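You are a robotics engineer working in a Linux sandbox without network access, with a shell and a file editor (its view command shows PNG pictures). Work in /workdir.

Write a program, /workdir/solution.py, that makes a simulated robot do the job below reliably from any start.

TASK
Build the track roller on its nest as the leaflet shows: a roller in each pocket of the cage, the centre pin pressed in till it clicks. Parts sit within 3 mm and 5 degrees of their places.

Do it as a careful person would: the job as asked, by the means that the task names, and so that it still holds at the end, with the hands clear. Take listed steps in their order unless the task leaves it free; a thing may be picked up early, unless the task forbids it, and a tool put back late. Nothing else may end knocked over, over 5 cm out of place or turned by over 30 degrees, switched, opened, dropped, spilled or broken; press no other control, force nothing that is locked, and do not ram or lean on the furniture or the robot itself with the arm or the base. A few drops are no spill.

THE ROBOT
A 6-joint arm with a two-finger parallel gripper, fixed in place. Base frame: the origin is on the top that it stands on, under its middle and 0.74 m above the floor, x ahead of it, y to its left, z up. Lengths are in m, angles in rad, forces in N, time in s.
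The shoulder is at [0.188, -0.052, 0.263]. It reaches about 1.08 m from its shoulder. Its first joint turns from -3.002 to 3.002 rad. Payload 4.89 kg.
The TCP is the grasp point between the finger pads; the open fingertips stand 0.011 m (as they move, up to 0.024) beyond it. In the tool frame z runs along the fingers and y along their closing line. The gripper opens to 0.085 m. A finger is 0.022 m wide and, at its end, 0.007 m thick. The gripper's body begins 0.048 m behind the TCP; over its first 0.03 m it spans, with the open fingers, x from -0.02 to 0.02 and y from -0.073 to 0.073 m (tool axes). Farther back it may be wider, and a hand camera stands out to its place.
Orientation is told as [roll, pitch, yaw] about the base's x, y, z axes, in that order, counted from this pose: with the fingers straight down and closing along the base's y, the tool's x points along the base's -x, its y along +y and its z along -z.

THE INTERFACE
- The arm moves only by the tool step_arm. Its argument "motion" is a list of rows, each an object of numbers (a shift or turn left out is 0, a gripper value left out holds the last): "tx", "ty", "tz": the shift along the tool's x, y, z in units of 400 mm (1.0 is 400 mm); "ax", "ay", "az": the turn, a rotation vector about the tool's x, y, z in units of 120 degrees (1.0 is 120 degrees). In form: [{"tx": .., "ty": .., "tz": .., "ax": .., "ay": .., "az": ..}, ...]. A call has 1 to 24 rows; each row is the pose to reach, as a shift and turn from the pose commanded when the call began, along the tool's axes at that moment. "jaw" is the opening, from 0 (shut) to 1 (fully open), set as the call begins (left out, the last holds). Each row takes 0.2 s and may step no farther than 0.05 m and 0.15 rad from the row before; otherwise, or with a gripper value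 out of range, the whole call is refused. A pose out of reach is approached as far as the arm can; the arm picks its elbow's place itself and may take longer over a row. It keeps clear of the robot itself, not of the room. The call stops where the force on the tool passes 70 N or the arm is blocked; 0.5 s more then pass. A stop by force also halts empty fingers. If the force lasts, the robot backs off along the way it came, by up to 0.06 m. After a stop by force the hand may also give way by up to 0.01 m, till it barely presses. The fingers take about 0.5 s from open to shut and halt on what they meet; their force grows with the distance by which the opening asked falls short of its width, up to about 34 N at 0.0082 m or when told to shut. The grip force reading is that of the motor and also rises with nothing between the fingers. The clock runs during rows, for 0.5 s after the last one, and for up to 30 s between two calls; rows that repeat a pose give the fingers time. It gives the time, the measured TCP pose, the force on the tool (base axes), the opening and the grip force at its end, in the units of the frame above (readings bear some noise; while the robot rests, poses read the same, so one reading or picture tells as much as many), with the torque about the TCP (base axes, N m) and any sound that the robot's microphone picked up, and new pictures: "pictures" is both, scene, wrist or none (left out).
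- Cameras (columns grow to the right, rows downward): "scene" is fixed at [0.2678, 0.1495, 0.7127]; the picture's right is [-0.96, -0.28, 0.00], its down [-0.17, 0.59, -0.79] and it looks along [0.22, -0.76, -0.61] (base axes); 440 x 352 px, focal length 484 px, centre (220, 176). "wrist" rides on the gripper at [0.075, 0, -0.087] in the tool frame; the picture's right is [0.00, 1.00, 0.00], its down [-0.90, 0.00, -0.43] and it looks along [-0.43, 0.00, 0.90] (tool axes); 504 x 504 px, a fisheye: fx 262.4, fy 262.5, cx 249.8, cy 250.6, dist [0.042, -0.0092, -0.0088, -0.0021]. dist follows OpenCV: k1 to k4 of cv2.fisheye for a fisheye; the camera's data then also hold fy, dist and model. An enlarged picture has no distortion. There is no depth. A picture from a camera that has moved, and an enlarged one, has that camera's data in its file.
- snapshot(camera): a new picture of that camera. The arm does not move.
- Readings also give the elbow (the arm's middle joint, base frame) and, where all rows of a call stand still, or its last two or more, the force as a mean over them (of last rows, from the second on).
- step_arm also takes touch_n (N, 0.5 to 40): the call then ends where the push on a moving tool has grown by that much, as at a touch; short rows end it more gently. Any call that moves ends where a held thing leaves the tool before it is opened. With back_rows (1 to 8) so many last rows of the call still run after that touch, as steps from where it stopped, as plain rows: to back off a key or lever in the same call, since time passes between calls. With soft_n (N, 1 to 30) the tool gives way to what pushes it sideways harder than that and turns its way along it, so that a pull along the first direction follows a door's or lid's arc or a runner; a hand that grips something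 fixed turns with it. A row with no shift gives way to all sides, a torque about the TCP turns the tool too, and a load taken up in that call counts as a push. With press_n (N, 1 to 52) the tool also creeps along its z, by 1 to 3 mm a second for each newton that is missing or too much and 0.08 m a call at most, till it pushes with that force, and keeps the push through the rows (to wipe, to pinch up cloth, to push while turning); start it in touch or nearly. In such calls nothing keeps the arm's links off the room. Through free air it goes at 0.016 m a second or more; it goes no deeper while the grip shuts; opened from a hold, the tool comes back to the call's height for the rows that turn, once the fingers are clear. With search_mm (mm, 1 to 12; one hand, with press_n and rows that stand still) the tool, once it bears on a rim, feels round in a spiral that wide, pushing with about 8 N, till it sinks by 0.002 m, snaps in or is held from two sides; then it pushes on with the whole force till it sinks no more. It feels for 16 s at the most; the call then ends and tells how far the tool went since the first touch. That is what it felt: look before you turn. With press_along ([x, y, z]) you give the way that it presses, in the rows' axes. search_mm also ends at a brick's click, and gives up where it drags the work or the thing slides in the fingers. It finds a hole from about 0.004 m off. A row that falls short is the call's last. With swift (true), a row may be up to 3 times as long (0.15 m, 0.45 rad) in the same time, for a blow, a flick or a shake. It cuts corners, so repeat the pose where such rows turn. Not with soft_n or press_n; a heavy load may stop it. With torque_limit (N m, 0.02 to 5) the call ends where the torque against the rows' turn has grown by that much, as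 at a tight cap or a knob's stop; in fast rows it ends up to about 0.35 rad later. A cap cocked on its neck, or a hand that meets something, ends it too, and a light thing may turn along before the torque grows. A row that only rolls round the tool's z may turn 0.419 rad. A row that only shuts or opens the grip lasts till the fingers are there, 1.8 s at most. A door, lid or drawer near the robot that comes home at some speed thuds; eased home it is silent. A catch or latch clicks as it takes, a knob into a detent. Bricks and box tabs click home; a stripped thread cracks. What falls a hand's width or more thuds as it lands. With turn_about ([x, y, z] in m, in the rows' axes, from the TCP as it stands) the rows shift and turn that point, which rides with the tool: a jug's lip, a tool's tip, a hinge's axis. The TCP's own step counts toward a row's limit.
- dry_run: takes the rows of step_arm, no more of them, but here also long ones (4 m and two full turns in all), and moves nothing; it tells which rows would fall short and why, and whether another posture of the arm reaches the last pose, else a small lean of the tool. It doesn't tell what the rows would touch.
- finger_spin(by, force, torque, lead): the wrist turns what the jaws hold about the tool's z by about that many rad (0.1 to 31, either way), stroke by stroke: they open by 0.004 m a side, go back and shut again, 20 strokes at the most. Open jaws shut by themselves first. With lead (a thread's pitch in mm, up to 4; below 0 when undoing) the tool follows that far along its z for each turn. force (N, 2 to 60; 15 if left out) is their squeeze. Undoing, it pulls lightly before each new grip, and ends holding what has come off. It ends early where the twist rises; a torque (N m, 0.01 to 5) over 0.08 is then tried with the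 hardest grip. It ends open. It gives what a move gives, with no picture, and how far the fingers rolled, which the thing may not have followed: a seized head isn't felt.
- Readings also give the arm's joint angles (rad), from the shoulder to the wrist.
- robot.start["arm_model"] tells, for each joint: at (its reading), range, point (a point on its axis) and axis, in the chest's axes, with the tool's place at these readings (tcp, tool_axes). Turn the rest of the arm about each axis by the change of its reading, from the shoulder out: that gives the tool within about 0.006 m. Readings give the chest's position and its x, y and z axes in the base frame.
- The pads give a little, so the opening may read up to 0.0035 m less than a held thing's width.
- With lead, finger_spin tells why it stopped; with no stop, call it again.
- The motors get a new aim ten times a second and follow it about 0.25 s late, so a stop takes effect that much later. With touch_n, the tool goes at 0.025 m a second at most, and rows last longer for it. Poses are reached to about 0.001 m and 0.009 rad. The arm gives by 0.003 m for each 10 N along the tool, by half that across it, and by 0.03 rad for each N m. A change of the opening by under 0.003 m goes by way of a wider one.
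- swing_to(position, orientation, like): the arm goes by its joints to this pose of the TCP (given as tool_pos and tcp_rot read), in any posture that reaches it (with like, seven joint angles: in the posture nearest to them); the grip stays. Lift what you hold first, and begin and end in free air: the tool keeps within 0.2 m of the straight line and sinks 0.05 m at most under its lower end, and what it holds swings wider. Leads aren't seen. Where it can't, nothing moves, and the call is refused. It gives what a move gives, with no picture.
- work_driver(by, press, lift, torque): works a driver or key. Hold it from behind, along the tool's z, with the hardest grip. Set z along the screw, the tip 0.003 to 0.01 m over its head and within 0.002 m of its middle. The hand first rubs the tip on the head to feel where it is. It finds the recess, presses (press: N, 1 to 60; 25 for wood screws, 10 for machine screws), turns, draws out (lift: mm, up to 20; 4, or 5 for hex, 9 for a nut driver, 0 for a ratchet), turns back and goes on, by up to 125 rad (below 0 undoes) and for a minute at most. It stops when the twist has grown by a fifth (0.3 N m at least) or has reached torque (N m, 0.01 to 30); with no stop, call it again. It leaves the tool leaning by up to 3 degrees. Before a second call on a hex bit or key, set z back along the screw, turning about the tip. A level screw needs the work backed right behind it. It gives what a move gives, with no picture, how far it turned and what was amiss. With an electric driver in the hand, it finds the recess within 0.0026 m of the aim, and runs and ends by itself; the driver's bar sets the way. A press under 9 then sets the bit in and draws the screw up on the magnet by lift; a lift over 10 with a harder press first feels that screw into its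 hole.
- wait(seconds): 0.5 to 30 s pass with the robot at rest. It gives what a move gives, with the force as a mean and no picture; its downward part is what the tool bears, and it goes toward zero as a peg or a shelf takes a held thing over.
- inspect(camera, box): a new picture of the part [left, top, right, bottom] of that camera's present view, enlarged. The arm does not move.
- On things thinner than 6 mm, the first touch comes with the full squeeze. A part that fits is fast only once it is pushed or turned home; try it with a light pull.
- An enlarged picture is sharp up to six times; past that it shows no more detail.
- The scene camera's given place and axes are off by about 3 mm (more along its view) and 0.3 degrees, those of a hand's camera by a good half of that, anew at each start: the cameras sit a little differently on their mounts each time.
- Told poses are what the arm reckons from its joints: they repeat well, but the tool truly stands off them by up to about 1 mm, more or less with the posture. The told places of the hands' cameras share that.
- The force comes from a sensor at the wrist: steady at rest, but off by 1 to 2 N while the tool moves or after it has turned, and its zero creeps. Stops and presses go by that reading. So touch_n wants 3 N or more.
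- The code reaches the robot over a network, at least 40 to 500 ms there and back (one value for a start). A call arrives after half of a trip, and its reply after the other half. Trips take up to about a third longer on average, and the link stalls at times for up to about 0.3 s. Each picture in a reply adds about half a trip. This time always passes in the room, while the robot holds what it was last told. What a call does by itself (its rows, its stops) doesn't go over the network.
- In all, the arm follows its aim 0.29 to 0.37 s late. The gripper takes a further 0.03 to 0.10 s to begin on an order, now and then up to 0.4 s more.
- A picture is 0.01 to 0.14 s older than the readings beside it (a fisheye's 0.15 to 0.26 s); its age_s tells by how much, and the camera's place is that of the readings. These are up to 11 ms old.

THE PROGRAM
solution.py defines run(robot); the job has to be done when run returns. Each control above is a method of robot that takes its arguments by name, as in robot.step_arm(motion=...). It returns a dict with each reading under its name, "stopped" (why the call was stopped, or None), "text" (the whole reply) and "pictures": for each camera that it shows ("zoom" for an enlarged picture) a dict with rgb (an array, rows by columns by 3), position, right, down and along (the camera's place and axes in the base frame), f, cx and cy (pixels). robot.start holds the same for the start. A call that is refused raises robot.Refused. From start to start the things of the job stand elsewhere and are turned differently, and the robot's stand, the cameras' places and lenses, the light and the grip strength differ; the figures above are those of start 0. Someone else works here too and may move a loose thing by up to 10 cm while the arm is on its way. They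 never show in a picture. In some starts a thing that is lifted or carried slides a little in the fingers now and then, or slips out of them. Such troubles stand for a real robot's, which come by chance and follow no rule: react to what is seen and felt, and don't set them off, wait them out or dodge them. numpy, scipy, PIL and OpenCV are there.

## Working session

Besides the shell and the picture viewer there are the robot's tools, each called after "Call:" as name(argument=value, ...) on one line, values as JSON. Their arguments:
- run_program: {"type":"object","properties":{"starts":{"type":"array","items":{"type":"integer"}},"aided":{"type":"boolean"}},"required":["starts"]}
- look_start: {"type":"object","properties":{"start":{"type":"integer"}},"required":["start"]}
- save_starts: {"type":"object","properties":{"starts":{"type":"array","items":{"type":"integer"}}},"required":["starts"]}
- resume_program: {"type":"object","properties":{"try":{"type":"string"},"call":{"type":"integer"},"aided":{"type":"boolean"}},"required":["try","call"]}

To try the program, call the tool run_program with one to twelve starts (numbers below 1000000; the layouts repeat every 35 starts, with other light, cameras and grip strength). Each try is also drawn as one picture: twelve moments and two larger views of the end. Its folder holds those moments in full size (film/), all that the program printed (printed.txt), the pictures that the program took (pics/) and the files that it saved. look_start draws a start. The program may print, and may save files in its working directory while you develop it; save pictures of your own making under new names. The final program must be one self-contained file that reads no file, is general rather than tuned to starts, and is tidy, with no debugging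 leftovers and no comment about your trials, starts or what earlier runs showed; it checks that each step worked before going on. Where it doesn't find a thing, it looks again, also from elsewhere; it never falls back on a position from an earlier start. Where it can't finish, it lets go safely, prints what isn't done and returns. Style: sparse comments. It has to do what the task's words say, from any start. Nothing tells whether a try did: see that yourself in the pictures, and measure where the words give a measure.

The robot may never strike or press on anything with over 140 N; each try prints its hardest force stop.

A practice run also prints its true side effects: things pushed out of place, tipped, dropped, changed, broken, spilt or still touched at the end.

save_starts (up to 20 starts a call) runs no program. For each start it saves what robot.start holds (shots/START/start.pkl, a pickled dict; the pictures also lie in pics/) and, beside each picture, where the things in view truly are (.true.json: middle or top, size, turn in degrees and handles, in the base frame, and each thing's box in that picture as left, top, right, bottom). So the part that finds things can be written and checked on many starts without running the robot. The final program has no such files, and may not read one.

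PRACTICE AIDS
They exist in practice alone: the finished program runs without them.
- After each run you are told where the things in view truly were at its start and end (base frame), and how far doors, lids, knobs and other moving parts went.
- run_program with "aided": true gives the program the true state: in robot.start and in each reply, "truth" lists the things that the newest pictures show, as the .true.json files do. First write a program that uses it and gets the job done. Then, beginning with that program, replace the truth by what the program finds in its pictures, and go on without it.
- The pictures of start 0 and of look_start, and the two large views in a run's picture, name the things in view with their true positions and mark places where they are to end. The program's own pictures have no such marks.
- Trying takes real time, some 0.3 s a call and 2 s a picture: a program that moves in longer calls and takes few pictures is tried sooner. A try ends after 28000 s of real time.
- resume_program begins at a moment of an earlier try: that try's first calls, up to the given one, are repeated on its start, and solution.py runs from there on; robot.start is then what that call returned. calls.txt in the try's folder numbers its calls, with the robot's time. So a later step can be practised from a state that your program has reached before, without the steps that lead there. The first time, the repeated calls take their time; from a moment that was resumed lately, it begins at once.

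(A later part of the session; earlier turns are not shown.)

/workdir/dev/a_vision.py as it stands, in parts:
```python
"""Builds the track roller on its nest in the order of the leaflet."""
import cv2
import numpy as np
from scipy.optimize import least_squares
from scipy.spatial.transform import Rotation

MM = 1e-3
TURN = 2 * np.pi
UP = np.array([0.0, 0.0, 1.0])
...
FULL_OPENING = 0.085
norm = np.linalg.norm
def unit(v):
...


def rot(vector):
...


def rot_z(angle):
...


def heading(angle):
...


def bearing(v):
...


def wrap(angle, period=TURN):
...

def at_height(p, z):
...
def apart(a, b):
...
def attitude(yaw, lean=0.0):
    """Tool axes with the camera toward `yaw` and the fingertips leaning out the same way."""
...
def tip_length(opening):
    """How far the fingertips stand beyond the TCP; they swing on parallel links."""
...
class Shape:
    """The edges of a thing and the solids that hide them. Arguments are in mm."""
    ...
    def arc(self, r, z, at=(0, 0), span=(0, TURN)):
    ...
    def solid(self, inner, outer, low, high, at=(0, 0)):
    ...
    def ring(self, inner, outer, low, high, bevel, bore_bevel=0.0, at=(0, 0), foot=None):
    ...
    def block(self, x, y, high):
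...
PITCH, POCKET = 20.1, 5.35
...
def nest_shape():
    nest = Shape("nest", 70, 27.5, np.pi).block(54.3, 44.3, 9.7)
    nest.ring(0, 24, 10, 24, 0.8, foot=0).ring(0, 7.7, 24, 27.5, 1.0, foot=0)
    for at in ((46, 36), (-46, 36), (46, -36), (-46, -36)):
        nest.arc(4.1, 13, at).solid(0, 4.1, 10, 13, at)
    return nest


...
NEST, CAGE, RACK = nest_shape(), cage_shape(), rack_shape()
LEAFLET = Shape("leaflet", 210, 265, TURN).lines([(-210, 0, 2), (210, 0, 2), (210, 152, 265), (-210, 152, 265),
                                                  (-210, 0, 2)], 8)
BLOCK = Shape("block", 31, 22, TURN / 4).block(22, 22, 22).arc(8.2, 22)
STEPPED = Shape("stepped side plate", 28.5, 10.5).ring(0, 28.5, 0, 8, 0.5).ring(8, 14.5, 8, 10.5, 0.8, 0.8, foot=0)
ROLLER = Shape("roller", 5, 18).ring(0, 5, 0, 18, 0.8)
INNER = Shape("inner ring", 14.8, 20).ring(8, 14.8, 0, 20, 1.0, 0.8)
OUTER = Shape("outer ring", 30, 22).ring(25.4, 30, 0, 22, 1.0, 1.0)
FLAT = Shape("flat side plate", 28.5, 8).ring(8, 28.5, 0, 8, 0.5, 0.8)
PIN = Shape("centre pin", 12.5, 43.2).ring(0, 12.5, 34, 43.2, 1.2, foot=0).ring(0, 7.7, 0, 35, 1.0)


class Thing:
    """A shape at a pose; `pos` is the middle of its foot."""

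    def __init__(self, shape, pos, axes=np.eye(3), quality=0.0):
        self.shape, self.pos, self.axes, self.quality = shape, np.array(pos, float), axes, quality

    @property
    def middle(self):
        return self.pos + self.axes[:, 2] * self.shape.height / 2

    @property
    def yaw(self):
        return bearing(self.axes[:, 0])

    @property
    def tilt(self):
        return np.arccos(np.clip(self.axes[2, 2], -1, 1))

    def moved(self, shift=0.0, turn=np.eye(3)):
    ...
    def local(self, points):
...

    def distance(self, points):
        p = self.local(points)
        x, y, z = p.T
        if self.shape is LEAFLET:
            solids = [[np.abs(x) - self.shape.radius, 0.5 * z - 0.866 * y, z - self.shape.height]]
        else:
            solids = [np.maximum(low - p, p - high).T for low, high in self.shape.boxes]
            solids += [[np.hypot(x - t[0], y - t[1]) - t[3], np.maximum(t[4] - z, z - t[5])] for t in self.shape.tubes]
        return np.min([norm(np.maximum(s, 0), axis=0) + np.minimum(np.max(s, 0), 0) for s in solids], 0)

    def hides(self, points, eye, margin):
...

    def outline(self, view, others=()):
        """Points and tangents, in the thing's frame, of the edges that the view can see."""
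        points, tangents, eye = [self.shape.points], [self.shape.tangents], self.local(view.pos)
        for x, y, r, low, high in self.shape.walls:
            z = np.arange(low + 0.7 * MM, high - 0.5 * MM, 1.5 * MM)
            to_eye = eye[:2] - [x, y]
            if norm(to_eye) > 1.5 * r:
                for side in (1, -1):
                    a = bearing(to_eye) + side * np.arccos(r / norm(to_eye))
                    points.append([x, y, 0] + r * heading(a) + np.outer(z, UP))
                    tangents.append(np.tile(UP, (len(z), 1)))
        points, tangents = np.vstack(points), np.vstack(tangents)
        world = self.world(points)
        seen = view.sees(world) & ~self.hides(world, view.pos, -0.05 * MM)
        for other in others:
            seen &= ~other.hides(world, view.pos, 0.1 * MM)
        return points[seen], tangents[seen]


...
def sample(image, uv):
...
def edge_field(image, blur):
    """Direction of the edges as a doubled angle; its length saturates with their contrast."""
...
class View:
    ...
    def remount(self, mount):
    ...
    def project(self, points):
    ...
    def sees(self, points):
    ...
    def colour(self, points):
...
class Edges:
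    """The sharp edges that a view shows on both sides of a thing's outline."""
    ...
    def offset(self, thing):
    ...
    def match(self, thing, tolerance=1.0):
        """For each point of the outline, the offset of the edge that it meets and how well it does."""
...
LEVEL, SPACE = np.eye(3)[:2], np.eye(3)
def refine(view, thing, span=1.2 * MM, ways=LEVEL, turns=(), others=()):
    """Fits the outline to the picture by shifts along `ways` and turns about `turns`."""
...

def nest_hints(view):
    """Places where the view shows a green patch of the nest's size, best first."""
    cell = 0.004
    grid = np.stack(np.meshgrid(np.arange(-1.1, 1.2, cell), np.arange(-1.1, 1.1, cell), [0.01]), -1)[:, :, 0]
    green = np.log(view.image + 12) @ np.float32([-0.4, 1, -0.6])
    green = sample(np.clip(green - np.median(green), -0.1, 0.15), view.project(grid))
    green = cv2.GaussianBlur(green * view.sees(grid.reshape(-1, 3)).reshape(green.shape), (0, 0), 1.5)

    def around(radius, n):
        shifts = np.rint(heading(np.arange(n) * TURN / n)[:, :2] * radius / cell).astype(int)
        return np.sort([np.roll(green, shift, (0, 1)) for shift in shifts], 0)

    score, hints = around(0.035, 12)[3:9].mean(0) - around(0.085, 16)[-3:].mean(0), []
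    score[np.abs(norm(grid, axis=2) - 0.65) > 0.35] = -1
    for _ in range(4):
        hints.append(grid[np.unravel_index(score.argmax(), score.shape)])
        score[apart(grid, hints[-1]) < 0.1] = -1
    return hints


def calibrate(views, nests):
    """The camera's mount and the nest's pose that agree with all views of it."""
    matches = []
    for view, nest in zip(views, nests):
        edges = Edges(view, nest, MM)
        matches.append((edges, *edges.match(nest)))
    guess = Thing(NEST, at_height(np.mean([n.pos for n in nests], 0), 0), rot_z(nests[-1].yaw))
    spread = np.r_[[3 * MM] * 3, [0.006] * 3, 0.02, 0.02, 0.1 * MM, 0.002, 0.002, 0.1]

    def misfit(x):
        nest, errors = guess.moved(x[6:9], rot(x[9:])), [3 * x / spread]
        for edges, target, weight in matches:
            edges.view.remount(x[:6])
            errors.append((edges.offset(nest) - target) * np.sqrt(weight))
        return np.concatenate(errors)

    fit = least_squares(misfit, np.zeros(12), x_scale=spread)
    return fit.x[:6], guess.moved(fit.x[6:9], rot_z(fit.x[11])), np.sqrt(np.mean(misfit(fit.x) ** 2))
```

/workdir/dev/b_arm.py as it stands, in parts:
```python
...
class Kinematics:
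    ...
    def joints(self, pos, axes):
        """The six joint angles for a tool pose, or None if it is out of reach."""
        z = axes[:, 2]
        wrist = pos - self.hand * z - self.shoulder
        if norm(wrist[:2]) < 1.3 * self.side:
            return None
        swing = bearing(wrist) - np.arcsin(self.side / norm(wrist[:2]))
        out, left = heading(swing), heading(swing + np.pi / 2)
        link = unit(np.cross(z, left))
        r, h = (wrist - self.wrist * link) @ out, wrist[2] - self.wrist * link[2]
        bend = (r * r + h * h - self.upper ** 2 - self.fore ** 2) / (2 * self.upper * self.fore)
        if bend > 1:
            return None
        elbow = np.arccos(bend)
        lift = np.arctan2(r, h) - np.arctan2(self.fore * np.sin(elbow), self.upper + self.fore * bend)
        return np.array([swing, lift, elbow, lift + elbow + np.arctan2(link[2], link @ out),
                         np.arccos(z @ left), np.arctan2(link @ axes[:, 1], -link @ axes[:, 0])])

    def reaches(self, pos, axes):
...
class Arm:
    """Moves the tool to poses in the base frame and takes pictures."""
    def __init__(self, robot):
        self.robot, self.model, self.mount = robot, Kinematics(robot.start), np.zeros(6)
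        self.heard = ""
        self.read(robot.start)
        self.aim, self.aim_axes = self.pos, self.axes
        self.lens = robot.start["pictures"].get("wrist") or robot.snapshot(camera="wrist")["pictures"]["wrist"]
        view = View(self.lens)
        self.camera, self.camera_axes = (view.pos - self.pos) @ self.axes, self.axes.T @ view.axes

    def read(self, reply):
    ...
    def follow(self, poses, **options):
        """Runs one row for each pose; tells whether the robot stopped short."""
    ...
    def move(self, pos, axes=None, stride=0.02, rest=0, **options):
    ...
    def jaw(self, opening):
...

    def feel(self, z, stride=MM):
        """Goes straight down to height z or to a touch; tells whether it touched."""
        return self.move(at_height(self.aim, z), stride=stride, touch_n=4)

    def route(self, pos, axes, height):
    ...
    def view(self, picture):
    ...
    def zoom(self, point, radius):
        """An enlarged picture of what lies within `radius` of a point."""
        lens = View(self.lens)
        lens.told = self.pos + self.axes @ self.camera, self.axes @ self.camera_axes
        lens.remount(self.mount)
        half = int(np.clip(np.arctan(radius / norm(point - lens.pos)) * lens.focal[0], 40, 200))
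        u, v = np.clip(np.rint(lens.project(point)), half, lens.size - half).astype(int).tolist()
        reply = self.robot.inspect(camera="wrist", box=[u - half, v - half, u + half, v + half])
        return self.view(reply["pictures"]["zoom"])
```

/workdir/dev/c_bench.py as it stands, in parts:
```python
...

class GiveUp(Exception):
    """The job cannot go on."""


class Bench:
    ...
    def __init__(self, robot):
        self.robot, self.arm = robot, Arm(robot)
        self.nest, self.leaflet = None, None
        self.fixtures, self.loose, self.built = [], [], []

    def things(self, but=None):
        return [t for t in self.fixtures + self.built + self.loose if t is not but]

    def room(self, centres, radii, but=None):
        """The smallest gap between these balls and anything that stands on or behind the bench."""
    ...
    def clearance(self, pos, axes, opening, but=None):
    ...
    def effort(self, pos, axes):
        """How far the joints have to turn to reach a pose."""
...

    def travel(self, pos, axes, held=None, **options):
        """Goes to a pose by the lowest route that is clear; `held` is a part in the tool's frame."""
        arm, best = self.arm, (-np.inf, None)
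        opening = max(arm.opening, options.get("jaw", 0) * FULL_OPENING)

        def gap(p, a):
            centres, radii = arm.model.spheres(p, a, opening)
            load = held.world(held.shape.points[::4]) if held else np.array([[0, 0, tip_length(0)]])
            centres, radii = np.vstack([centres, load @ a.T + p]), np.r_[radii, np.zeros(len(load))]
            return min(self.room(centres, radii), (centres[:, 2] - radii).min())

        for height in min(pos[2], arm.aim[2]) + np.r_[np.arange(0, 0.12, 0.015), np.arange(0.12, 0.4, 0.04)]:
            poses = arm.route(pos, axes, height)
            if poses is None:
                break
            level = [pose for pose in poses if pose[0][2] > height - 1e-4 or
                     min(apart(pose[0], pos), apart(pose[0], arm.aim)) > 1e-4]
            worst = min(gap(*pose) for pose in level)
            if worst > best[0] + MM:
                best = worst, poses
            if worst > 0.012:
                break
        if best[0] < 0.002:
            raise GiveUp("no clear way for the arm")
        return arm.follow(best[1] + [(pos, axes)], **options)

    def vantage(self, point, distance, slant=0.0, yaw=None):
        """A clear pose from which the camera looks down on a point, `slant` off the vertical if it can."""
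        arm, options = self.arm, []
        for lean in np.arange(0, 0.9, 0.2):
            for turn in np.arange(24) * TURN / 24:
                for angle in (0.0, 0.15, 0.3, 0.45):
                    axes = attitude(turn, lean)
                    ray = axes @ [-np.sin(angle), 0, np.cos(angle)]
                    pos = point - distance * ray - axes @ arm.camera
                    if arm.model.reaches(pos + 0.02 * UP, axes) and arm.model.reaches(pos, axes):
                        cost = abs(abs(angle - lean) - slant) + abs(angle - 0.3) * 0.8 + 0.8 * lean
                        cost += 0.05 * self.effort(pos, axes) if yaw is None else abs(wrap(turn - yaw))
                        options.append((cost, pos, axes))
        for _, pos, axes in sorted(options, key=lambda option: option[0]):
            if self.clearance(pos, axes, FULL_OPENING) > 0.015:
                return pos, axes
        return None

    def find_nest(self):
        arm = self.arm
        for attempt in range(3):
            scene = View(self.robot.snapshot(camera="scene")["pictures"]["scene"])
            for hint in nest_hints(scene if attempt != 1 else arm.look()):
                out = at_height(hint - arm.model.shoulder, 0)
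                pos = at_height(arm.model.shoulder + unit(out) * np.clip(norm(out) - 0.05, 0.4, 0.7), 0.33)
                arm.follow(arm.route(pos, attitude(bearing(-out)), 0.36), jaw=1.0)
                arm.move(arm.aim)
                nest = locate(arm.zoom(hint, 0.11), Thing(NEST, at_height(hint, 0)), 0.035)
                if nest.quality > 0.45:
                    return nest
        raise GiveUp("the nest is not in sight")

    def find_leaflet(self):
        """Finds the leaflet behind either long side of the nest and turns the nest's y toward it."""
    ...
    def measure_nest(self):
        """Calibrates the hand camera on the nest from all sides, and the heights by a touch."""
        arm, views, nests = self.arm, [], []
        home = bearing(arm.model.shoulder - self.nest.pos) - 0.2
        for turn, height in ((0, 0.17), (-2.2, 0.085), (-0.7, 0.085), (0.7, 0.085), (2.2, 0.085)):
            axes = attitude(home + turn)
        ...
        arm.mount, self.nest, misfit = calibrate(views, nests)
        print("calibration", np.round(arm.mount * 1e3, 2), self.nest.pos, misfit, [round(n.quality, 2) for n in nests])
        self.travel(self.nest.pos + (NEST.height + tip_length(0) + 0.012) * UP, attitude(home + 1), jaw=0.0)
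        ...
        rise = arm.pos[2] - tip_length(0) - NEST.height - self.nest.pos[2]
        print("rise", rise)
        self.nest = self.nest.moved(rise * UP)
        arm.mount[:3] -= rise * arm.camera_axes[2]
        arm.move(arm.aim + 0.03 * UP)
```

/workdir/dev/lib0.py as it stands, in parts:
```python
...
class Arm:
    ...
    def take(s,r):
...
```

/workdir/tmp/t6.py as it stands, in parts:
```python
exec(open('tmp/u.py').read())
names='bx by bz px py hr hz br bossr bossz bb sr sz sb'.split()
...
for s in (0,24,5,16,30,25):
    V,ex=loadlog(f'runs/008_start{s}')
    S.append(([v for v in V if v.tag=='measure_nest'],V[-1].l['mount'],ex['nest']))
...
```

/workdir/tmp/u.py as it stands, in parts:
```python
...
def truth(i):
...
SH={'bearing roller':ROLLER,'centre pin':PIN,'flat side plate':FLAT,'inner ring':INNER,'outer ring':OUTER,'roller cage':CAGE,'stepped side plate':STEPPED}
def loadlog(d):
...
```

```bash
cd /workdir && python3 - <<'EOF'
import re
p='dev/a_vision.py'; s=open(p).read()
s=s.replace('''    nest = Shape("nest", 70, 27.5, np.pi).block(54.3, 44.3, 9.7)
    nest.ring(0, 24, 10, 24, 0.8, foot=0).ring(0, 7.7, 24, 27.5, 1.0, foot=0)
    for at in ((46, 36), (-46, 36), (46, -36), (-46, -36)):
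        nest.arc(4.1, 13, at).solid(0, 4.1, 10, 13, at)
''','''    nest = Shape("nest", 70, 27.5, np.pi).block(54.8, 44.9, 8.7)
    nest.ring(0, 24, 10, 24, 0.85, foot=0).ring(0, 7.7, 24, 27.5, 1.0, foot=0)
    for at in ((46, 36), (-46, 36), (46, -36), (-46, -36)):
        nest.arc(1.95, 13.05, at).solid(0, 4.25, 8.7, 12.4, at)
''')
s=s[:s.index('def calibrate')]+'''def calibrate(views, nests):
    """The camera's mount and the nest's pose that agree with all views of it, and the misfit in pixels."""
    guess = Thing(NEST, at_height(np.mean([n.pos for n in nests], 0), 0), rot_z(nests[-1].yaw))
    spread = np.r_[[3 * MM] * 3, [0.006] * 3, 0.02, 0.02, 0.1 * MM, 0.002, 0.002, 0.1]

    def misfit(x):
        nest, errors = guess.moved(x[6:9], rot(x[9:])), [3 * x / spread]
        for edges, (target, weight) in zip(found, matches):
            edges.view.remount(x[:6])
            errors.append((edges.offset(nest) - target) * np.sqrt(weight))
        return np.concatenate(errors)

    x = np.zeros(12)
    for _ in range(3):
        found = [Edges(view, nest, MM) for view, nest in zip(views, nests)]
        matches = [edges.match(nest, 1.3) for edges, nest in zip(found, nests)]
        x = least_squares(misfit, x, x_scale=spread).x
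        error = np.sqrt(np.mean(misfit(x) ** 2))
        nests = [refine(view, guess.moved(x[6:9], rot(x[9:])), 0.5 * MM) for view in views]
    return x[:6], guess.moved(x[6:9], rot_z(x[11])), error


'''
s=s.replace('''def nest_hints(view):''','''def scan(view, thing, span, turns=(0.0,)):
    """All poses within `span` of the thing at which the view shows edges like those of its top."""
    cell, level = 0.8 * MM, thing.world(thing.shape.points)[:, 2].max() - MM
    line = np.arange(-span - thing.shape.radius, span + thing.shape.radius, cell)
    grid = np.stack(np.meshgrid(line, line, [0.0]), -1)[:, :, 0]
    field = edge_field(sample(view.image, view.project(grid + at_height(thing.middle, level))), 1.0)
    scores = []
    for turn in turns:
        turned = thing.moved(turn=rot_z(turn))
        points, tangents = turned.edges(turned.middle + UP)
        top = turned.world(points)[:, 2] > level - 5 * MM - thing.shape.radius * np.sin(thing.tilt)
        x, y, _ = np.rint((turned.world(points[top]) - thing.middle) / cell).astype(int).T
        tx, ty = unit((tangents[top] @ turned.axes.T)[:, :2]).T
        half = max(np.abs(x).max(), np.abs(y).max())
        kernel = np.zeros((2 * half + 1, 2 * half + 1, 2), np.float32)
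        np.add.at(kernel, (y + half, x + half), np.c_[ty * ty - tx * tx, -2 * tx * ty] / len(x))
        scores.append(sum(cv2.filter2D(field[..., k], -1, kernel[..., k]) for k in (0, 1)))
    score, turn = np.max(scores, 0), np.take(turns, np.argmax(scores, 0))
    width = int(thing.shape.radius / cell) | 1
    peaks = (score == cv2.dilate(score, np.ones((width, width)))) & (score > 0.3) & (norm(grid, axis=2) < span)
    order = np.argsort(-score[peaks])[:30]
    return [thing.moved(shift, rot_z(angle)) for shift, angle in zip(grid[peaks][order], turn[peaks][order])]


def nest_hints(view):''')
s=s.replace('''    def outline(self, view, others=()):
        """Points and tangents, in the thing's frame, of the edges that the view can see."""
        points, tangents, eye = [self.shape.points], [self.shape.tangents], self.local(view.pos)
        for x, y, r, low, high in self.shape.walls:
            z = np.arange(low + 0.7 * MM, high - 0.5 * MM, 1.5 * MM)
            to_eye = eye[:2] - [x, y]
''','''    def edges(self, eye):
        """Points and tangents, in the thing's frame, of the edges that it shows to the eye."""
        points, tangents = [self.shape.points], [self.shape.tangents]
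        for x, y, r, low, high in self.shape.walls:
            z = np.arange(low + 0.7 * MM, high - 0.5 * MM, 1.5 * MM)
            to_eye = self.local(eye)[:2] - [x, y]
''').replace('''        world = self.world(points)
        seen = view.sees(world) & ~self.hides(world, view.pos, -0.05 * MM)
        for other''','''        seen = ~self.hides(self.world(points), eye, -0.05 * MM)
        return points[seen], tangents[seen]

    def outline(self, view, others=()):
        points, tangents = self.edges(view.pos)
        world = self.world(points)
        seen = view.sees(world)
        for other''')
open(p,'w').write(s)
p='dev/b_arm.py'; s=open(p).read()
s=s.replace("if bend > 1:","if abs(bend) > 1:")
s=s[:s.index("        half = int(np.clip(np.arctan(radius")]+'''        x, y, z = (point - lens.pos) @ lens.axes
        spread = np.array([-1, 1]) * max(0.15, np.arctan(radius / norm([x, y, z])))
        across, down = (np.tan(np.clip(np.arctan2(s, z) + spread, -1, 1)) for s in (x, y))
        corners = lens.project(np.stack(np.meshgrid(across, down, [1.0]), -1)[:, :, 0] @ lens.axes.T + lens.pos)
        low = np.clip([corners[:, 0, 0].max(), corners[0, :, 1].max()], 0, lens.size - 40)
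        high = np.clip([corners[:, 1, 0].min(), corners[1, :, 1].min()], low + 40, lens.size)
        reply = self.robot.inspect(camera="wrist", box=np.r_[low, high].astype(int).tolist())
        return self.view(reply["pictures"]["zoom"])


'''
open(p,'w').write(s)
EOF
cat > tmp/t7.py <<'EOF'
exec(open('tmp/u.py').read())
for s in map(int,sys.argv[1:]):
    V,ex=loadlog(f'runs/008_start{s}'); nest=Thing(NEST,*ex['nest']); leaf=Thing(LEAFLET,*ex['leaflet'])
    T=[(SH[t['name']],np.array(t['centre'])) for t in truth(s) if t['name'] in SH]
    vs=[v for v in V if v.tag=='run' and v.fisheye is None]; F=[]; t0=time.time()
    for v,(x,y) in zip(vs,((-.25,-.11),(0,-.11),(.25,-.11),(.25,.1),(0,.1),(-.25,.1))):
        p=nest.world(np.array([x,y,0]))
        for sh in (RACK,BLOCK,STEPPED,CAGE,ROLLER,INNER,OUTER,FLAT,PIN):
            turns=np.arange(6)*TURN/48 if sh is CAGE else (0.,)
            for c in scan(v,Thing(sh,p,nest.axes),.18,turns):
                t=refine(v,c,1.5*MM); t.n=len(t.outline(v)[0]); t.frac=t.n/len(t.edges(v.pos)[0]); F.append(t)
    print('start',s,len(vs),len(F),round(time.time()-t0,1))
    keep=[nest]
    for t in sorted(F,key=lambda t:-t.n*(t.quality-.4)):
        if t.quality<.42 or t.frac<.6: continue
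        P=t.world(t.shape.points)
        if min(k.distance(P).min() for k in keep+[leaf])<2*MM: continue
        keep.append(t)
    out=[]
    for t in keep[1:]:
        d=[(apart(p,t.pos),sh) for sh,p in T]; d,sh=min(d,key=lambda a:a[0])
        out.append('%s %.2f'%(t.shape.name[:8],t.quality)+('' if d<.004 and sh is t.shape else ' !!%s %s'%(nest.local(t.pos)[:2].round(3),sh.name if d<.01 else '')))
    print('; '.join(out))
    print('  missed',[(sh.name,nest.local(p)[:2].round(3).tolist(),[round(float(t.quality),2) for t in F if t.shape is sh and apart(t.pos,p)<.004]) for sh,p in T if not any(t.shape is sh and apart(t.pos,p)<.004 for t in keep)],len(T))
EOF
python3 tmp/t7.py 0 24 5 16 30 25
```

```text
start 0 6 244 4.1
rack 0.95 !![-0.185 -0.065] ; roller c 0.82; stepped  0.81; outer ri 0.72; flat sid 0.83; inner ri 0.76; centre p 0.82; block 0.93 !![-0.165  0.045] ; roller 0.86; roller 0.84; roller 0.85; roller 0.82; roller 0.82; roller 0.82; roller 0.79; roller 0.79; block 0.55 !![0.297 0.02 ] flat side plate; roller 0.54 !![-0.396  0.025] ; roller 0.48 !![-0.42  -0.052] ; block 0.48 !![-0.019  0.108] stepped side plate; roller 0.49 !![-0.163  0.207] ; roller 0.47 !![-0.112 -0.098] ; roller 0.43 !![-0.172 -0.023] 
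  missed [] 14
start 24 6 213 4.1
roller c 0.85; rack 0.92 !![-0.185 -0.065] ; stepped  0.79; outer ri 0.78; flat sid 0.82; inner ri 0.77; centre p 0.82; block 0.89 !![-0.165  0.045] ; roller 0.86; roller 0.84; roller 0.84; roller 0.84; roller 0.80; roller 0.78; roller 0.74; roller 0.73; block 0.54 !![ 0.273 -0.052] flat side plate; block 0.43 !![ 0.191 -0.114] stepped side plate
  missed [] 14
start 5 6 187 4.1
roller c 0.80; stepped  0.77; rack 0.78 !![-0.186 -0.065] ; outer ri 0.71; flat sid 0.72; inner ri 0.73; centre p 0.80; roller 0.84; roller 0.81; roller 0.80; roller 0.80; roller 0.77; roller 0.76; block 0.76 !![-0.165  0.044] ; roller 0.72; roller 0.66; roller 0.49 !![0.181 0.175] ; roller 0.48 !![-0.406  0.042] 
  missed [] 14
start 16 6 294 4.7
rack 0.91 !![-0.185 -0.066] ; stepped  0.83; roller c 0.81; outer ri 0.77; flat sid 0.84; centre p 0.85; inner ri 0.69; block 0.92 !![-0.165  0.045] ; roller 0.84; roller 0.82; roller 0.81; roller 0.81; roller 0.81; roller 0.79; roller 0.77; roller 0.77; roller 0.57 !![ 0.04  -0.179] ; roller 0.54 !![-0.091  0.047] ; centre p 0.50 !![-0.034 -0.129] ; roller 0.52 !![-0.086 -0.136] ; block 0.50 !![ 0.087 -0.193] flat side plate; roller 0.49 !![ 0.181 -0.035] ; roller 0.49 !![-0.104  0.045] ; roller 0.48 !![-0.083 -0.204] ; roller 0.47 !![-0.1   -0.136] ; roller 0.47 !![ 0.167 -0.048] ; roller 0.45 !![ 0.377 -0.048] ; roller 0.42 !![-0.216 -0.014] ; block 0.42 !![ 0.092 -0.092] stepped side plate
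  missed [] 14
start 30 6 225 4.1
roller c 0.83; outer ri 0.82; stepped  0.78; rack 0.82 !![-0.185 -0.065] ; flat sid 0.78; inner ri 0.81; centre p 0.79; roller 0.84; roller 0.84; roller 0.82; block 0.84 !![-0.164  0.046] ; roller 0.82; roller 0.81; roller 0.80; roller 0.80; roller 0.74; roller 0.57 !![-0.256 -0.097] ; roller 0.53 !![-0.403  0.043] ; block 0.49 !![ 0.239 -0.057] ; roller 0.44 !![-0.415 -0.048] 
  missed [] 14
start 25 6 209 4.0
roller c 0.80; stepped  0.79; rack 0.82 !![-0.185 -0.065] ; outer ri 0.77; flat sid 0.71; inner ri 0.79; centre p 0.80; roller 0.82; roller 0.82; roller 0.81; roller 0.81; roller 0.81; block 0.81 !![-0.165  0.044] ; roller 0.79; roller 0.78; roller 0.69; roller 0.55 !![-0.405  0.042] ; block 0.45 !![-0.055 -0.116] stepped side plate
  missed [] 14
```

```bash
cd /workdir && ls runs/002_start1/pics runs/004_start4/pics runs/005_start2/pics | grep png | tr '\n' ' '; python3 tmp/mo.py tmp/a.png 6 280 $(ls runs/002_start1/pics/*zoom.png runs/004_start4/pics/*zoom.png| head -18)
```

```text
000_scene.png 000_wrist.png 000_scene.png 000_wrist.png 001_zoom.png 002_zoom.png 003_zoom.png 004_zoom.png 005_zoom.png 006_zoom.png 007_zoom.png 008_zoom.png 009_zoom.png 010_zoom.png 011_zoom.png 012_zoom.png 000_scene.png 000_wrist.png 002_wrist.png 027_zoom.png 028_zoom.png 032_zoom.png 033_zoom.png 037_zoom.png 038_zoom.png 042_zoom.png 043_zoom.png 046_zoom.png 047_zoom.png 048_wrist.png 051_zoom.png 052_scene.png 053_zoom.png 056_zoom.png 057_zoom.png ls: cannot access 'runs/002_start1/pics/*zoom.png': No such file or directory
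```

View /workdir/tmp/a.png

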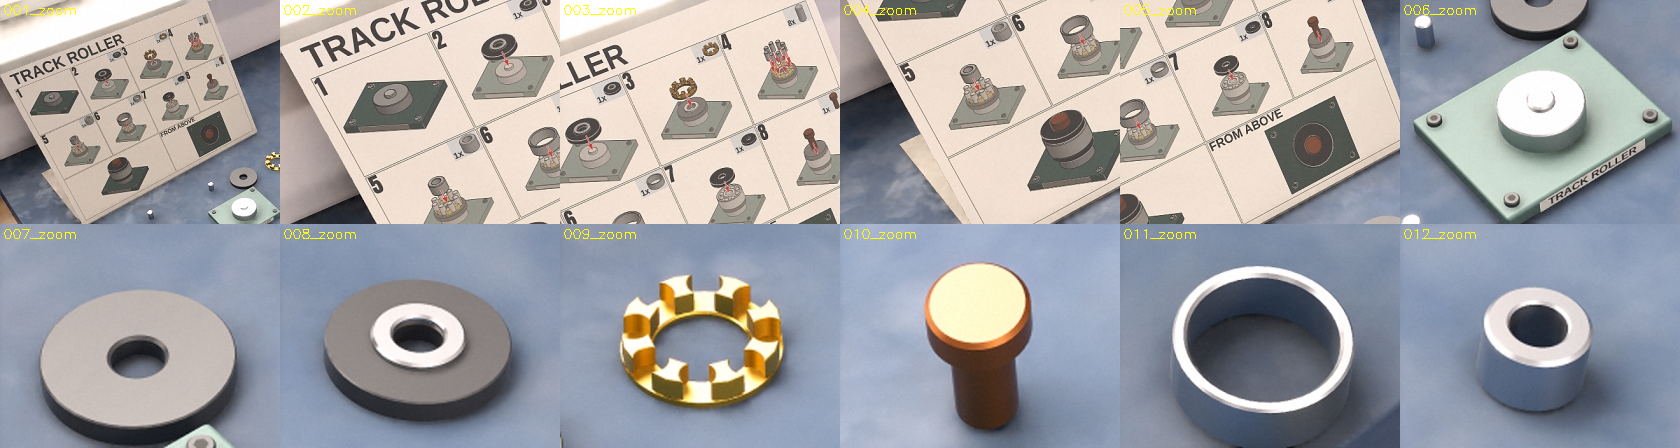

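```bash
cd /workdir && python3 - <<'EOF'
p='dev/a_vision.py'; s=open(p).read()
s=s.replace('''    def distance(self, points):''','''    def overlaps(self, other):
        pairs = (self, other), (other, self)
        return any(a.distance(b.world(b.shape.points)).min() < -MM for a, b in pairs) or \\
            norm(self.middle - other.middle) < 6 * MM

    def distance(self, points):''')
s=s.replace('''PIN = Shape("centre pin", 12.5, 43.2).ring(0, 12.5, 34, 43.2, 1.2, foot=0).ring(0, 7.7, 0, 35, 1.0)
''','''PIN = Shape("centre pin", 12.5, 43.2).ring(0, 12.5, 34, 43.2, 1.2, foot=0).ring(0, 7.7, 0, 35, 1.0)
PARTS = [STEPPED, CAGE] + [ROLLER] * 8 + [INNER, OUTER, FLAT, PIN]
''')
open(p,'w').write(s)

p='dev/b_arm.py'; s=open(p).read()
s=s.replace('''    def feel(self, z, stride=MM):
        """Goes straight down to height z or to a touch; tells whether it touched."""
        return self.move(at_height(self.aim, z), stride=stride, touch_n=4)
''','''    def feel(self, z, stride=MM, force=5):
        """Goes straight down to height z or to a touch; tells whether it touched."""
        return self.move(at_height(self.aim, z), stride=stride, touch_n=force)

    def settle(self, pos, axes, point):
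        """Comes in afresh till a point of the tool stands true, as the joints stick on small corrections."""
        bias = np.zeros(3)
        for attempt in range(8):
            path = np.array([[3, 0, 5], [3, 0, 5], [1.5, 0, 4], [0, 0, 3], [0, 0, 1.5], [0, 0, 0]]) * MM
            self.follow([(pos + bias + step, axes) for step in path])
            error = at_height(self.pos + self.axes @ point - pos - axes @ point, 0)
            if norm(error) < (0.2 + 0.03 * attempt) * MM:
                break
            bias -= error * (0.5 if attempt else 0.9)
        note("settle", attempt, error * 1e3, bias * 1e3)

    def from_tool(self, thing):
        return Thing(thing.shape, self.pos + self.axes @ thing.pos, self.axes @ thing.axes, thing.quality)

    def to_tool(self, thing):
        return Thing(thing.shape, (thing.pos - self.pos) @ self.axes, self.axes.T @ thing.axes, thing.quality)
''')
s=s.replace('''        self.heard = ""\n''','')
open(p,'w').write(s)

p='dev/c_bench.py'; s=open(p).read()
a=s.index('    def vantage'); b=s.index('    def find_nest')
s=s[:a]+'''    def vantage(self, point, distance, yaw=None):
        """A clear pose from which the camera looks at a point as steeply as it can."""
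        arm, options = self.arm, []
        for lean, turn, angle in product(np.arange(0, 0.9, 0.2), np.arange(24) * TURN / 24, (0.0, 0.2, 0.4, 0.6)):
            axes = attitude(turn + (yaw or 0), lean)
            pos = point - distance * axes @ [-np.sin(angle), 0, np.cos(angle)] - axes @ arm.camera
            pos[2] = max(pos[2], self.level + SAFE_HEIGHT + tip_length(0))
            if arm.model.reaches(pos + 0.02 * UP, axes) and arm.model.reaches(pos, axes):
                cost = 0.05 * (self.effort(pos, axes) if yaw is None else abs(wrap(turn)))
                options.append((cost + abs(angle - lean) + 0.7 * lean, pos, axes))
        for _, pos, axes in sorted(options, key=lambda option: option[0]):
            if self.clearance(pos, axes, FULL_OPENING) > 0.008:
                return pos, axes
        return None

    def view_from_above(self, point, radius, yaw=None):
        pose = self.vantage(point, 0.12 + 1.1 * radius if radius > 0.1 else 0.15, yaw)
        if pose is None:
            return None
        self.travel(*pose)
        return self.arm.zoom(point, radius)

    def on_bench(self, view, points):
        """Whether the view shows the colour of the bench top at these points."""
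        tint = np.log(view.colour(points) + 12) - np.log(self.bench_colour + 12)
        return norm(tint - tint.mean()) < 0.3

    def observe(self, view, centre, span):
        """Brings the map of loose things up to date around a point."""
        def shown(thing):
            return len(thing.outline(view)[0]) > 0.6 * len(thing.edges(view.pos)[0])

        found = [t for t in self.loose if apart(t.middle, centre) > span - 0.004 or not shown(t)
                 or refine(view, t).quality > 0.5]
        known = len(found)
        for shape in set(PARTS) | {RACK, BLOCK}:
            turns = np.arange(6) * shape.period / 6 if shape is CAGE else (0.0,)
            for guess in scan(view, Thing(shape, at_height(centre, self.level), self.nest.axes), span, turns):
                thing = refine(view, guess, 1.5 * MM)
                around = thing.pos + (shape.radius + 0.006) * heading(np.arange(24) * TURN / 24)
                if thing.quality > 0.6 and shown(thing) and self.on_bench(view, around):
                    found.append(thing)
        evidence = [len(t.shape.points) * (t.quality - 0.45) for t in found]
        self.loose = []
        for k in np.argsort(evidence)[::-1]:
            renewed = [t for t in found[known:] if k < known and t.shape is found[k].shape and t.overlaps(found[k])]
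            thing = max(renewed, key=lambda t: t.quality, default=found[k])
            if not any(thing.overlaps(other) for other in self.things() + [self.leaflet]):
                self.loose.append(thing)

    def look_around(self, point, radius, yaw=None):
        view = self.view_from_above(point, radius, yaw)
        if view:
            self.observe(view, point, radius)
        return view

    def missing(self, shapes):
        have = [thing.shape for thing in self.loose]
        return [shape for shape in set(shapes) if have.count(shape) < shapes.count(shape)]

    def survey(self, shapes):
        """Looks over the bench, then farther out and from other places, till all these shapes are found."""
        near = [(-0.24, -0.12), (0, -0.12), (0.26, -0.12), (0.26, 0.08), (0, 0.08), (-0.24, 0.08)]
        between = [(-0.32, 0), (-0.12, 0), (-0.12, -0.18), (0.13, -0.18), (0.13, 0), (0.4, -0.16), (0.4, 0.02),
                   (0.38, 0.2), (0.13, 0.14), (-0.12, 0.14), (-0.3, 0.2)]
        for k, (x, y) in enumerate(near + between):
            if k < len(near) or self.missing(shapes):
                self.look_around(self.nest.world(np.array([x, y, 0])), 0.17 if k < len(near) else 0.14)
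        if self.missing(shapes):
            raise GiveUp("cannot find the " + " or the ".join(shape.name for shape in self.missing(shapes)))

'''+s[b:]
s=s.replace('''        self.nest, self.leaflet = None, None
''','''        self.nest, self.leaflet, self.held, self.bench_colour = None, None, None, None
''')
s=s.replace('''    def things(self, but=None):''','''    @property
    def level(self):
        return self.nest.pos[2]

    def things(self, but=None):''')
s=s.replace('''class GiveUp(Exception):''','''SAFE_HEIGHT = PIN.height + 0.007


class GiveUp(Exception):''')
s=s.replace('''    def travel(self, pos, axes, held=None, **options):
        """Goes to a pose by the lowest route that is clear; `held` is a part in the tool's frame."""
        arm, best = self.arm, (-np.inf, None)
''','''    def travel(self, pos, axes, **options):
        """Goes to a pose by the lowest route that is clear."""
        arm, held, best = self.arm, self.held, (-np.inf, None)
''')
s=s.replace("return min(self.room(centres, radii), (centres[:, 2] - radii).min())\n\n        for height","return min(self.room(centres, radii), (centres[:, 2] - radii).min() - self.level - PIN.height)\n\n        for height")
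s=s.replace("np.r_[np.arange(0, 0.12, 0.015), np.arange(0.12, 0.4, 0.04)]","np.r_[np.arange(0, 0.12, 0.012), np.arange(0.12, 0.4, 0.04)]")
s=s.replace("if worst > 0.012:","if worst > 0.0065:")
s=s.replace('''        print("calibration"''','''        around = self.nest.pos + 0.06 * heading(np.arange(60) * TURN / 60)
        self.bench_colour = views[0].colour(around[~self.nest.hides(around, views[0].pos, 2 * MM)])
        note("calibration"''').replace('print("rise"','note("rise"')
s=s.replace("arm.move(arm.aim + 0.03 * UP)\n","arm.move(arm.aim + 0.03 * UP)\n        self.fixtures = [self.nest]\n")
open(p,'w').write(s)
p='dev/a_vision.py'; s=open(p).read()
s=s.replace("import cv2\n","from itertools import product\n\nimport cv2\n",1)
open(p,'w').write(s)
EOF
cat > dev/d_job.py <<'EOF'
# ---------------------------------------------------------------- the job

class Mishap(Exception):
    """A step went wrong and has to be tried again."""


PAD = 11 * MM
TIP_GAP = 2 * MM


class Job(Bench):

    def grasp_pose(self, part, depth, offset=0.0, leans=(0.0,)):
        """The best pose and opening to take a standing part by its top `depth`, `offset` off the pads' middle."""
        model, width = self.arm.model, 2 * part.shape.radius
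        yaws = part.yaw + (np.arange(8) + 0.5) * TURN / 8 if part.shape is CAGE else np.arange(36) * TURN / 36
        options = []
        for lean, yaw in product(leans, yaws):
            axes = attitude(yaw, lean)
            x = -8 * MM if lean else offset
            rise = max(part.shape.height - depth, TIP_GAP + (x + PAD) * np.sin(lean))
            pos = part.pos + rise * UP - axes @ [x, 0, tip_length(width)]
            farther = pos + 0.012 * unit(pos - model.shoulder)
            if model.reaches(farther, axes) and model.reaches(pos + 0.08 * UP, axes):
                gap = self.clearance(pos, axes, width + 0.008, but=part)
                if gap > MM:
                    cost = lean + 0.04 * self.effort(pos, axes) - 40 * min(gap, 0.012)
                    options.append((cost, pos, axes))
        return min(options, key=lambda option: option[0])[1:] if options else None

    def find(self, shape, guess=None):
        """Looks closely at a loose part of this shape, and searches for it if it has been moved."""
        for _ in range(8):
            if self.missing([shape]):
                self.survey([shape])
            guess = guess or min((t for t in self.loose if t.shape is shape), key=lambda t: apart(t.pos, self.nest.pos))
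            pose = self.grasp_pose(guess, 8 * MM)
            view = self.look_around(guess.middle, guess.shape.radius + 0.045, pose and bearing(pose[1][:, 0]))
            for thing in self.loose:
                if view and thing.shape is shape and thing is not guess and apart(thing.pos, guess.pos) < 0.01:
                    return thing
            note("not there", shape.name, guess.pos)
            self.loose = [thing for thing in self.loose if thing is not guess]
            self.look_around(guess.middle, 0.15)
            guess = None
        raise GiveUp("cannot get a clear look at the " + shape.name)

    def release(self):
        """Opens a little and rises straight up."""
        arm = self.arm
        self.held = None
        arm.jaw(arm.opening + 0.009)
        arm.move(arm.aim + 0.025 * UP, stride=0.006)

    def take(self, part, pos, axes):
        arm, width = self.arm, 2 * part.shape.radius
        self.travel(pos + (part.shape.height + 0.02) * UP, axes, jaw=(width + 0.008) / FULL_OPENING)
        if arm.feel(pos[2], 5 * MM):
            arm.move(arm.aim + 0.03 * UP)
            raise Mishap("the fingers met something")
        note("at grasp", (arm.pos - pos) @ axes * 1e3)
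        arm.move(arm.aim, rest=2, jaw=0.0)
        upright = axes[2, 2] < -0.99
        view = arm.zoom(part.middle, 1.2 * np.hypot(part.shape.radius, part.shape.height / 2))
        guess = part.moved(axes[:, 1] * ((arm.pos - part.pos) @ axes[:, 1]))
        seen = refine(view, guess, 2 * MM, [axes[:, 1], UP] if upright else LEVEL)
        note("took", part.shape.name, arm.opening, (seen.pos - part.pos) @ axes * 1e3, seen.quality, arm.to_tool(seen).pos * 1e3)
        if not -4.5 * MM < arm.opening - width < 1.5 * MM or seen.quality < 0.45:
            self.release()
            raise Mishap("the grip missed")
        self.loose.remove(part)
        self.held = arm.to_tool(seen)

    def check_grip(self):
        """Whether the held part still sits in the fingers as it was taken."""
        arm, part = self.arm, self.arm.from_tool(self.held)
        view = arm.zoom(part.middle, 1.2 * np.hypot(part.shape.radius, part.shape.height / 2))
        seen = refine(view, part, 2 * MM, turns=[arm.axes[:, 1]])
        note("grip", (seen.middle - part.middle) @ arm.axes * 1e3, (seen.axes[:, 2] - part.axes[:, 2]) @ arm.axes, seen.quality)
        return seen.quality > 0.45 and norm(seen.pos - part.pos) < 0.6 * MM

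    def free_spots(self, shape, near):
        """Bare places among the things on the bench, nearest first."""
        hull = Delaunay(self.territory)
        line = np.arange(-0.4, 0.4, 0.015)
        spots = self.nest.world(np.stack(np.meshgrid(line, line, [0.0]), -1).reshape(-1, 3))
        spots = spots[hull.find_simplex(spots[:, :2]) >= 0]
        gap = np.min([t.distance(spots + 5 * MM * UP) for t in self.things() + [self.leaflet]], 0) - shape.radius
        cost = apart(spots, near) - 5 * np.minimum(gap, 0.05)
        return spots[gap > 0.02][np.argsort(cost[gap > 0.02])]

    def put_down(self):
        """Stands the held part on a free spot from which it can be taken with the fingers straight down."""
        arm, held = self.arm, self.held
        lean = np.arctan2(held.axes[0, 2], -held.axes[2, 2])
        for spot in self.free_spots(held.shape, arm.pos):
            if not self.grasp_pose(Thing(held.shape, spot + 0.02 * unit(at_height(spot - arm.model.shoulder, 0))), 8 * MM):
                continue
            poses = [(spot - axes @ held.pos, axes) for axes in (attitude(a, lean) for a in np.arange(36) * TURN / 36)]
            poses = [pose for pose in poses if self.clearance(*pose, arm.opening + 0.012) > 0.008]
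            if poses:
                break
        else:
            raise GiveUp("no room to put down the " + held.shape.name)
        pos, axes = min(poses, key=lambda pose: self.effort(*pose))
        self.travel(pos + 0.05 * UP, axes)
        arm.feel(pos[2] + 3 * MM, 5 * MM) or arm.feel(pos[2] - 4 * MM, 0.6 * MM, 4)
        note("put down", arm.stopped, (arm.pos - pos) * 1e3)
        self.loose.append(Thing(held.shape, spot, rot_z(arm.from_tool(held).yaw), 0.7))
        self.release()
        return self.loose[-1]

    def bring_closer(self, part):
        pose = self.grasp_pose(part, 10 * MM, leans=np.arange(0.25, 0.96, 0.07))
        if pose is None:
            raise GiveUp("cannot reach the " + part.shape.name)
        note("lean", np.arccos(-pose[1][2, 2]))
        self.take(part, *pose)
        return self.put_down()

    def fetch(self, shape, depth, offset=0.0):
        part = self.find(shape)
        if not self.grasp_pose(part, depth, offset):
            part = self.find(shape, self.bring_closer(part))
        pose = self.grasp_pose(part, depth, offset)
        if pose is None:
            raise Mishap("no way to take it")
        self.take(part, *pose)

    def best_attitude(self, seat, yaws, point):
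        poses = [(seat - attitude(yaw) @ point, attitude(yaw)) for yaw in yaws]
        poses = [(pos, axes) for pos, axes in poses if self.clearance(pos + 0.04 * UP, axes, FULL_OPENING) > 0.005]
        if not poses:
            raise GiveUp("no room for the hand over the nest")
        return min(poses, key=lambda pose: abs(self.arm.model.joints(*pose)[5]))[1]

    def insert(self, seat, axes, rim, short=0.0):
        """Lowers the held part from over the `rim` to its seat, or to `short` of it, and lets go."""
        arm, held = self.arm, self.held
        pos = seat - axes @ held.pos
        self.travel(pos + (rim + 0.008) * UP, axes)
        if not self.check_grip():
            note("SLID")
        for attempt in range(3):
            arm.settle(pos + (rim + 2 * MM) * UP, axes, held.pos)
            arm.feel(pos[2] + (short or -2 * MM), force=8)
            left = arm.pos[2] - pos[2] - short
            note("insert", bool(arm.stopped), (arm.from_tool(held).pos - seat) @ axes * 1e3, arm.force @ axes)
            if left < 0.8 * MM:
                break
        else:
            raise GiveUp("stuck")
        self.release()

    def confirm(self, thing):
        arm = self.arm
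        others = [self.nest] + self.built
        side = refine(arm.zoom(at_height(self.nest.pos, thing.middle[2]), 0.036), thing, 2 * MM, others=others)
        top = refine(self.view_from_above(at_height(self.nest.pos, thing.middle[2]), 0.036), thing, 2 * MM, others=others)
        note("confirm", thing.shape.name, (side.pos - thing.pos) * 1e3, side.quality, (top.pos - thing.pos) * 1e3, top.quality, top.yaw - thing.yaw)
        self.built.append(top)
        return top

    def tamp(self, top):
        """Touches a part's top with the shut fingers; tells how proud it stands."""
        arm = self.arm
        pos = top + tip_length(0) * UP
        self.travel(pos + 0.016 * UP, arm.aim_axes)
        arm.jaw(0)
        arm.feel(pos[2] - 2 * MM, force=8)
        proud = arm.pos[2] - pos[2]
        note("tamp", proud, arm.force)
        return proud

    def stack(self, shape, seat, depth, rim, short=0.0):
        self.fetch(shape, depth)
        yaws = np.arange(8) * TURN / 8
        if shape is CAGE:
            yaws += self.nest.yaw - bearing(attitude(0) @ self.held.axes[:, 0])
        self.insert(seat, self.best_attitude(seat, yaws, self.held.pos), rim, short)
        if short:
            self.tamp(seat + shape.height * UP)
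            if shape is PIN:
                for force in (15, 25, 35, 45, 52):
                    self.arm.move(self.arm.aim, rest=8, press_n=force)
                    self.arm.aim = self.arm.pos
                    note("press", force, self.arm.pos[2] - tip_length(0) - seat[2] - shape.height, self.arm.text)
                    if "click" in self.arm.text:
                        break
            self.arm.move(self.arm.aim + 0.025 * UP)
        return self.confirm(Thing(shape, seat, self.nest.axes))

    def build(self):
        self.nest = self.find_nest()
        self.find_leaflet()
        self.measure_nest()
        self.arm.jaw(FULL_OPENING)
        self.survey(PARTS)
        note([(t.shape.name, round(t.quality, 2)) for t in self.loose])
        for part in list(self.loose):
            if part.shape in PARTS and not self.grasp_pose(part, 8 * MM):
                self.bring_closer(self.find(part.shape, part))
        plate = self.stack(STEPPED, self.nest.pos + 24 * MM * UP, 9 * MM, 3.5 * MM)
        cage = self.stack(CAGE, plate.pos + 8 * MM * UP, 8 * MM, 2.5 * MM)
        for k in range(8):
            angle = cage.yaw + k * TURN / 8
            seat = cage.pos + PITCH * MM * heading(angle) + 2.5 * MM * UP
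            axes = self.best_attitude(seat, [angle + np.pi / 2, angle - np.pi / 2], 0.03 * UP)
            if k < 7:
                self.fetch(ROLLER, 9 * MM, 4 * MM * np.sign(axes[:, 0] @ heading(angle - np.pi / 2)))
                self.insert(seat, axes, 7.5 * MM)
            else:
                self.fetch(ROLLER, 4.5 * MM)
                self.insert(seat, axes, 7.5 * MM, ROLLER.height - self.held.pos[2] + tip_length(0.01) + 0.3 * MM)
                self.tamp(seat + ROLLER.height * UP)
                self.arm.move(self.arm.aim + 0.025 * UP)
            self.confirm(Thing(ROLLER, seat))
        inner = self.stack(INNER, at_height(cage.pos, plate.pos[2] + 10.5 * MM), 7 * MM, 18 * MM, 6 * MM)
        self.stack(OUTER, at_height(cage.pos, plate.pos[2] + 8 * MM), 14 * MM, 20.5 * MM)
        flat = self.stack(FLAT, inner.pos + 20 * MM * UP, 8 * MM, 0.0)
        self.stack(PIN, flat.pos + (8 - 34) * MM * UP, 7 * MM, 34 * MM, 6 * MM)


EOF
cat > dev/hook.py <<'EOF'
import pickle, time, inspect, traceback
np.set_printoptions(precision=4, suppress=True, linewidth=200, legacy='1.25')
LOG, NOTES, CLOCK = [], [], [0]
_view, _read = Arm.view, Arm.read
def _logged_view(self, picture):
    v = _view(self, picture)
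    p = dict(picture); p['rgb'] = cv2.imencode('.png', picture['rgb'])[1]
    LOG.append(dict(pic=p, mount=self.mount.copy(), pos=self.pos, axes=self.axes, opening=self.opening, tag='/'.join(f.function for f in inspect.stack(0)[2:5])))
    return v
def _logged_read(self, reply):
    _read(self, reply); CLOCK[0] = reply['clock']
    if reply['stopped'] and 'touch' not in reply['stopped']: note('STOP', reply['stopped'], self.pos, self.opening)
    for l in reply['text'].splitlines():
        if 'sound' in l.lower() or 'heard' in l.lower(): note('SOUND', l)
Arm.view, Arm.read = _logged_view, _logged_read
def _fmt(a):
    if isinstance(a, np.ndarray): return '[' + ' '.join('%.3g' % x if abs(x) < 1 and abs(a).max() < 1.1 and 0 else '%.3f' % x for x in a.ravel()) + ']'
    return '%.4f' % a if isinstance(a, float) else str(a)
def note(*a):
    NOTES.append('%.0f p%d ' % (CLOCK[0], len(LOG) - 1) + ' '.join(_fmt(x) for x in a))
def save_log(**extra):
    pickle.dump((LOG, extra), open('log.pkl', 'wb')); open('notes.txt', 'w').write('\n'.join(NOTES) + '\n')
EOF
cat > dev/x4.py <<'EOF'
def run(robot):
    b = Job(robot); t0 = time.time()
    try:
        b.build(); print('done')
    except Exception as e:
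        note(traceback.format_exc()); print('FAIL', repr(e))
    try:
        if b.held is None:
            for x in (50, 150):
                p = b.leaflet.world(np.array([x, 108, 188]) * MM)
                b.travel(b.nest.pos + 0.27 * UP, attitude(b.nest.yaw - np.pi / 2)); b.arm.zoom(p, 0.04)
    except Exception as e: print(repr(e))
    print(round(time.time() - t0), CLOCK[0])
    save_log(nest=(b.nest.pos, b.nest.axes), leaflet=(b.leaflet.pos, b.leaflet.axes))
EOF
cat > mk.sh <<'EOF'
#!/bin/bash
cd /workdir; cat dev/[a-d]_*.py dev/hook.py dev/${1:-x4}.py > solution.py && python3 -c "import solution"
EOF
chmod +x mk.sh && ./mk.sh
```

```text
(no output)
```

```bash
cd /workdir && python3 - <<'EOF'
p='dev/a_vision.py'; s=open(p).read()
s=s.replace("from scipy.spatial.transform","from scipy.spatial import Delaunay\nfrom scipy.spatial.transform",1)
open(p,'w').write(s)
p='dev/d_job.py'; s=open(p).read()
s=s.replace("        self.survey(PARTS)\n","        self.survey(PARTS)\n        self.territory = [thing.pos[:2] for thing in self.things()]\n")
open(p,'w').write(s)
EOF
./mk.sh
```

```text
(no output)
```

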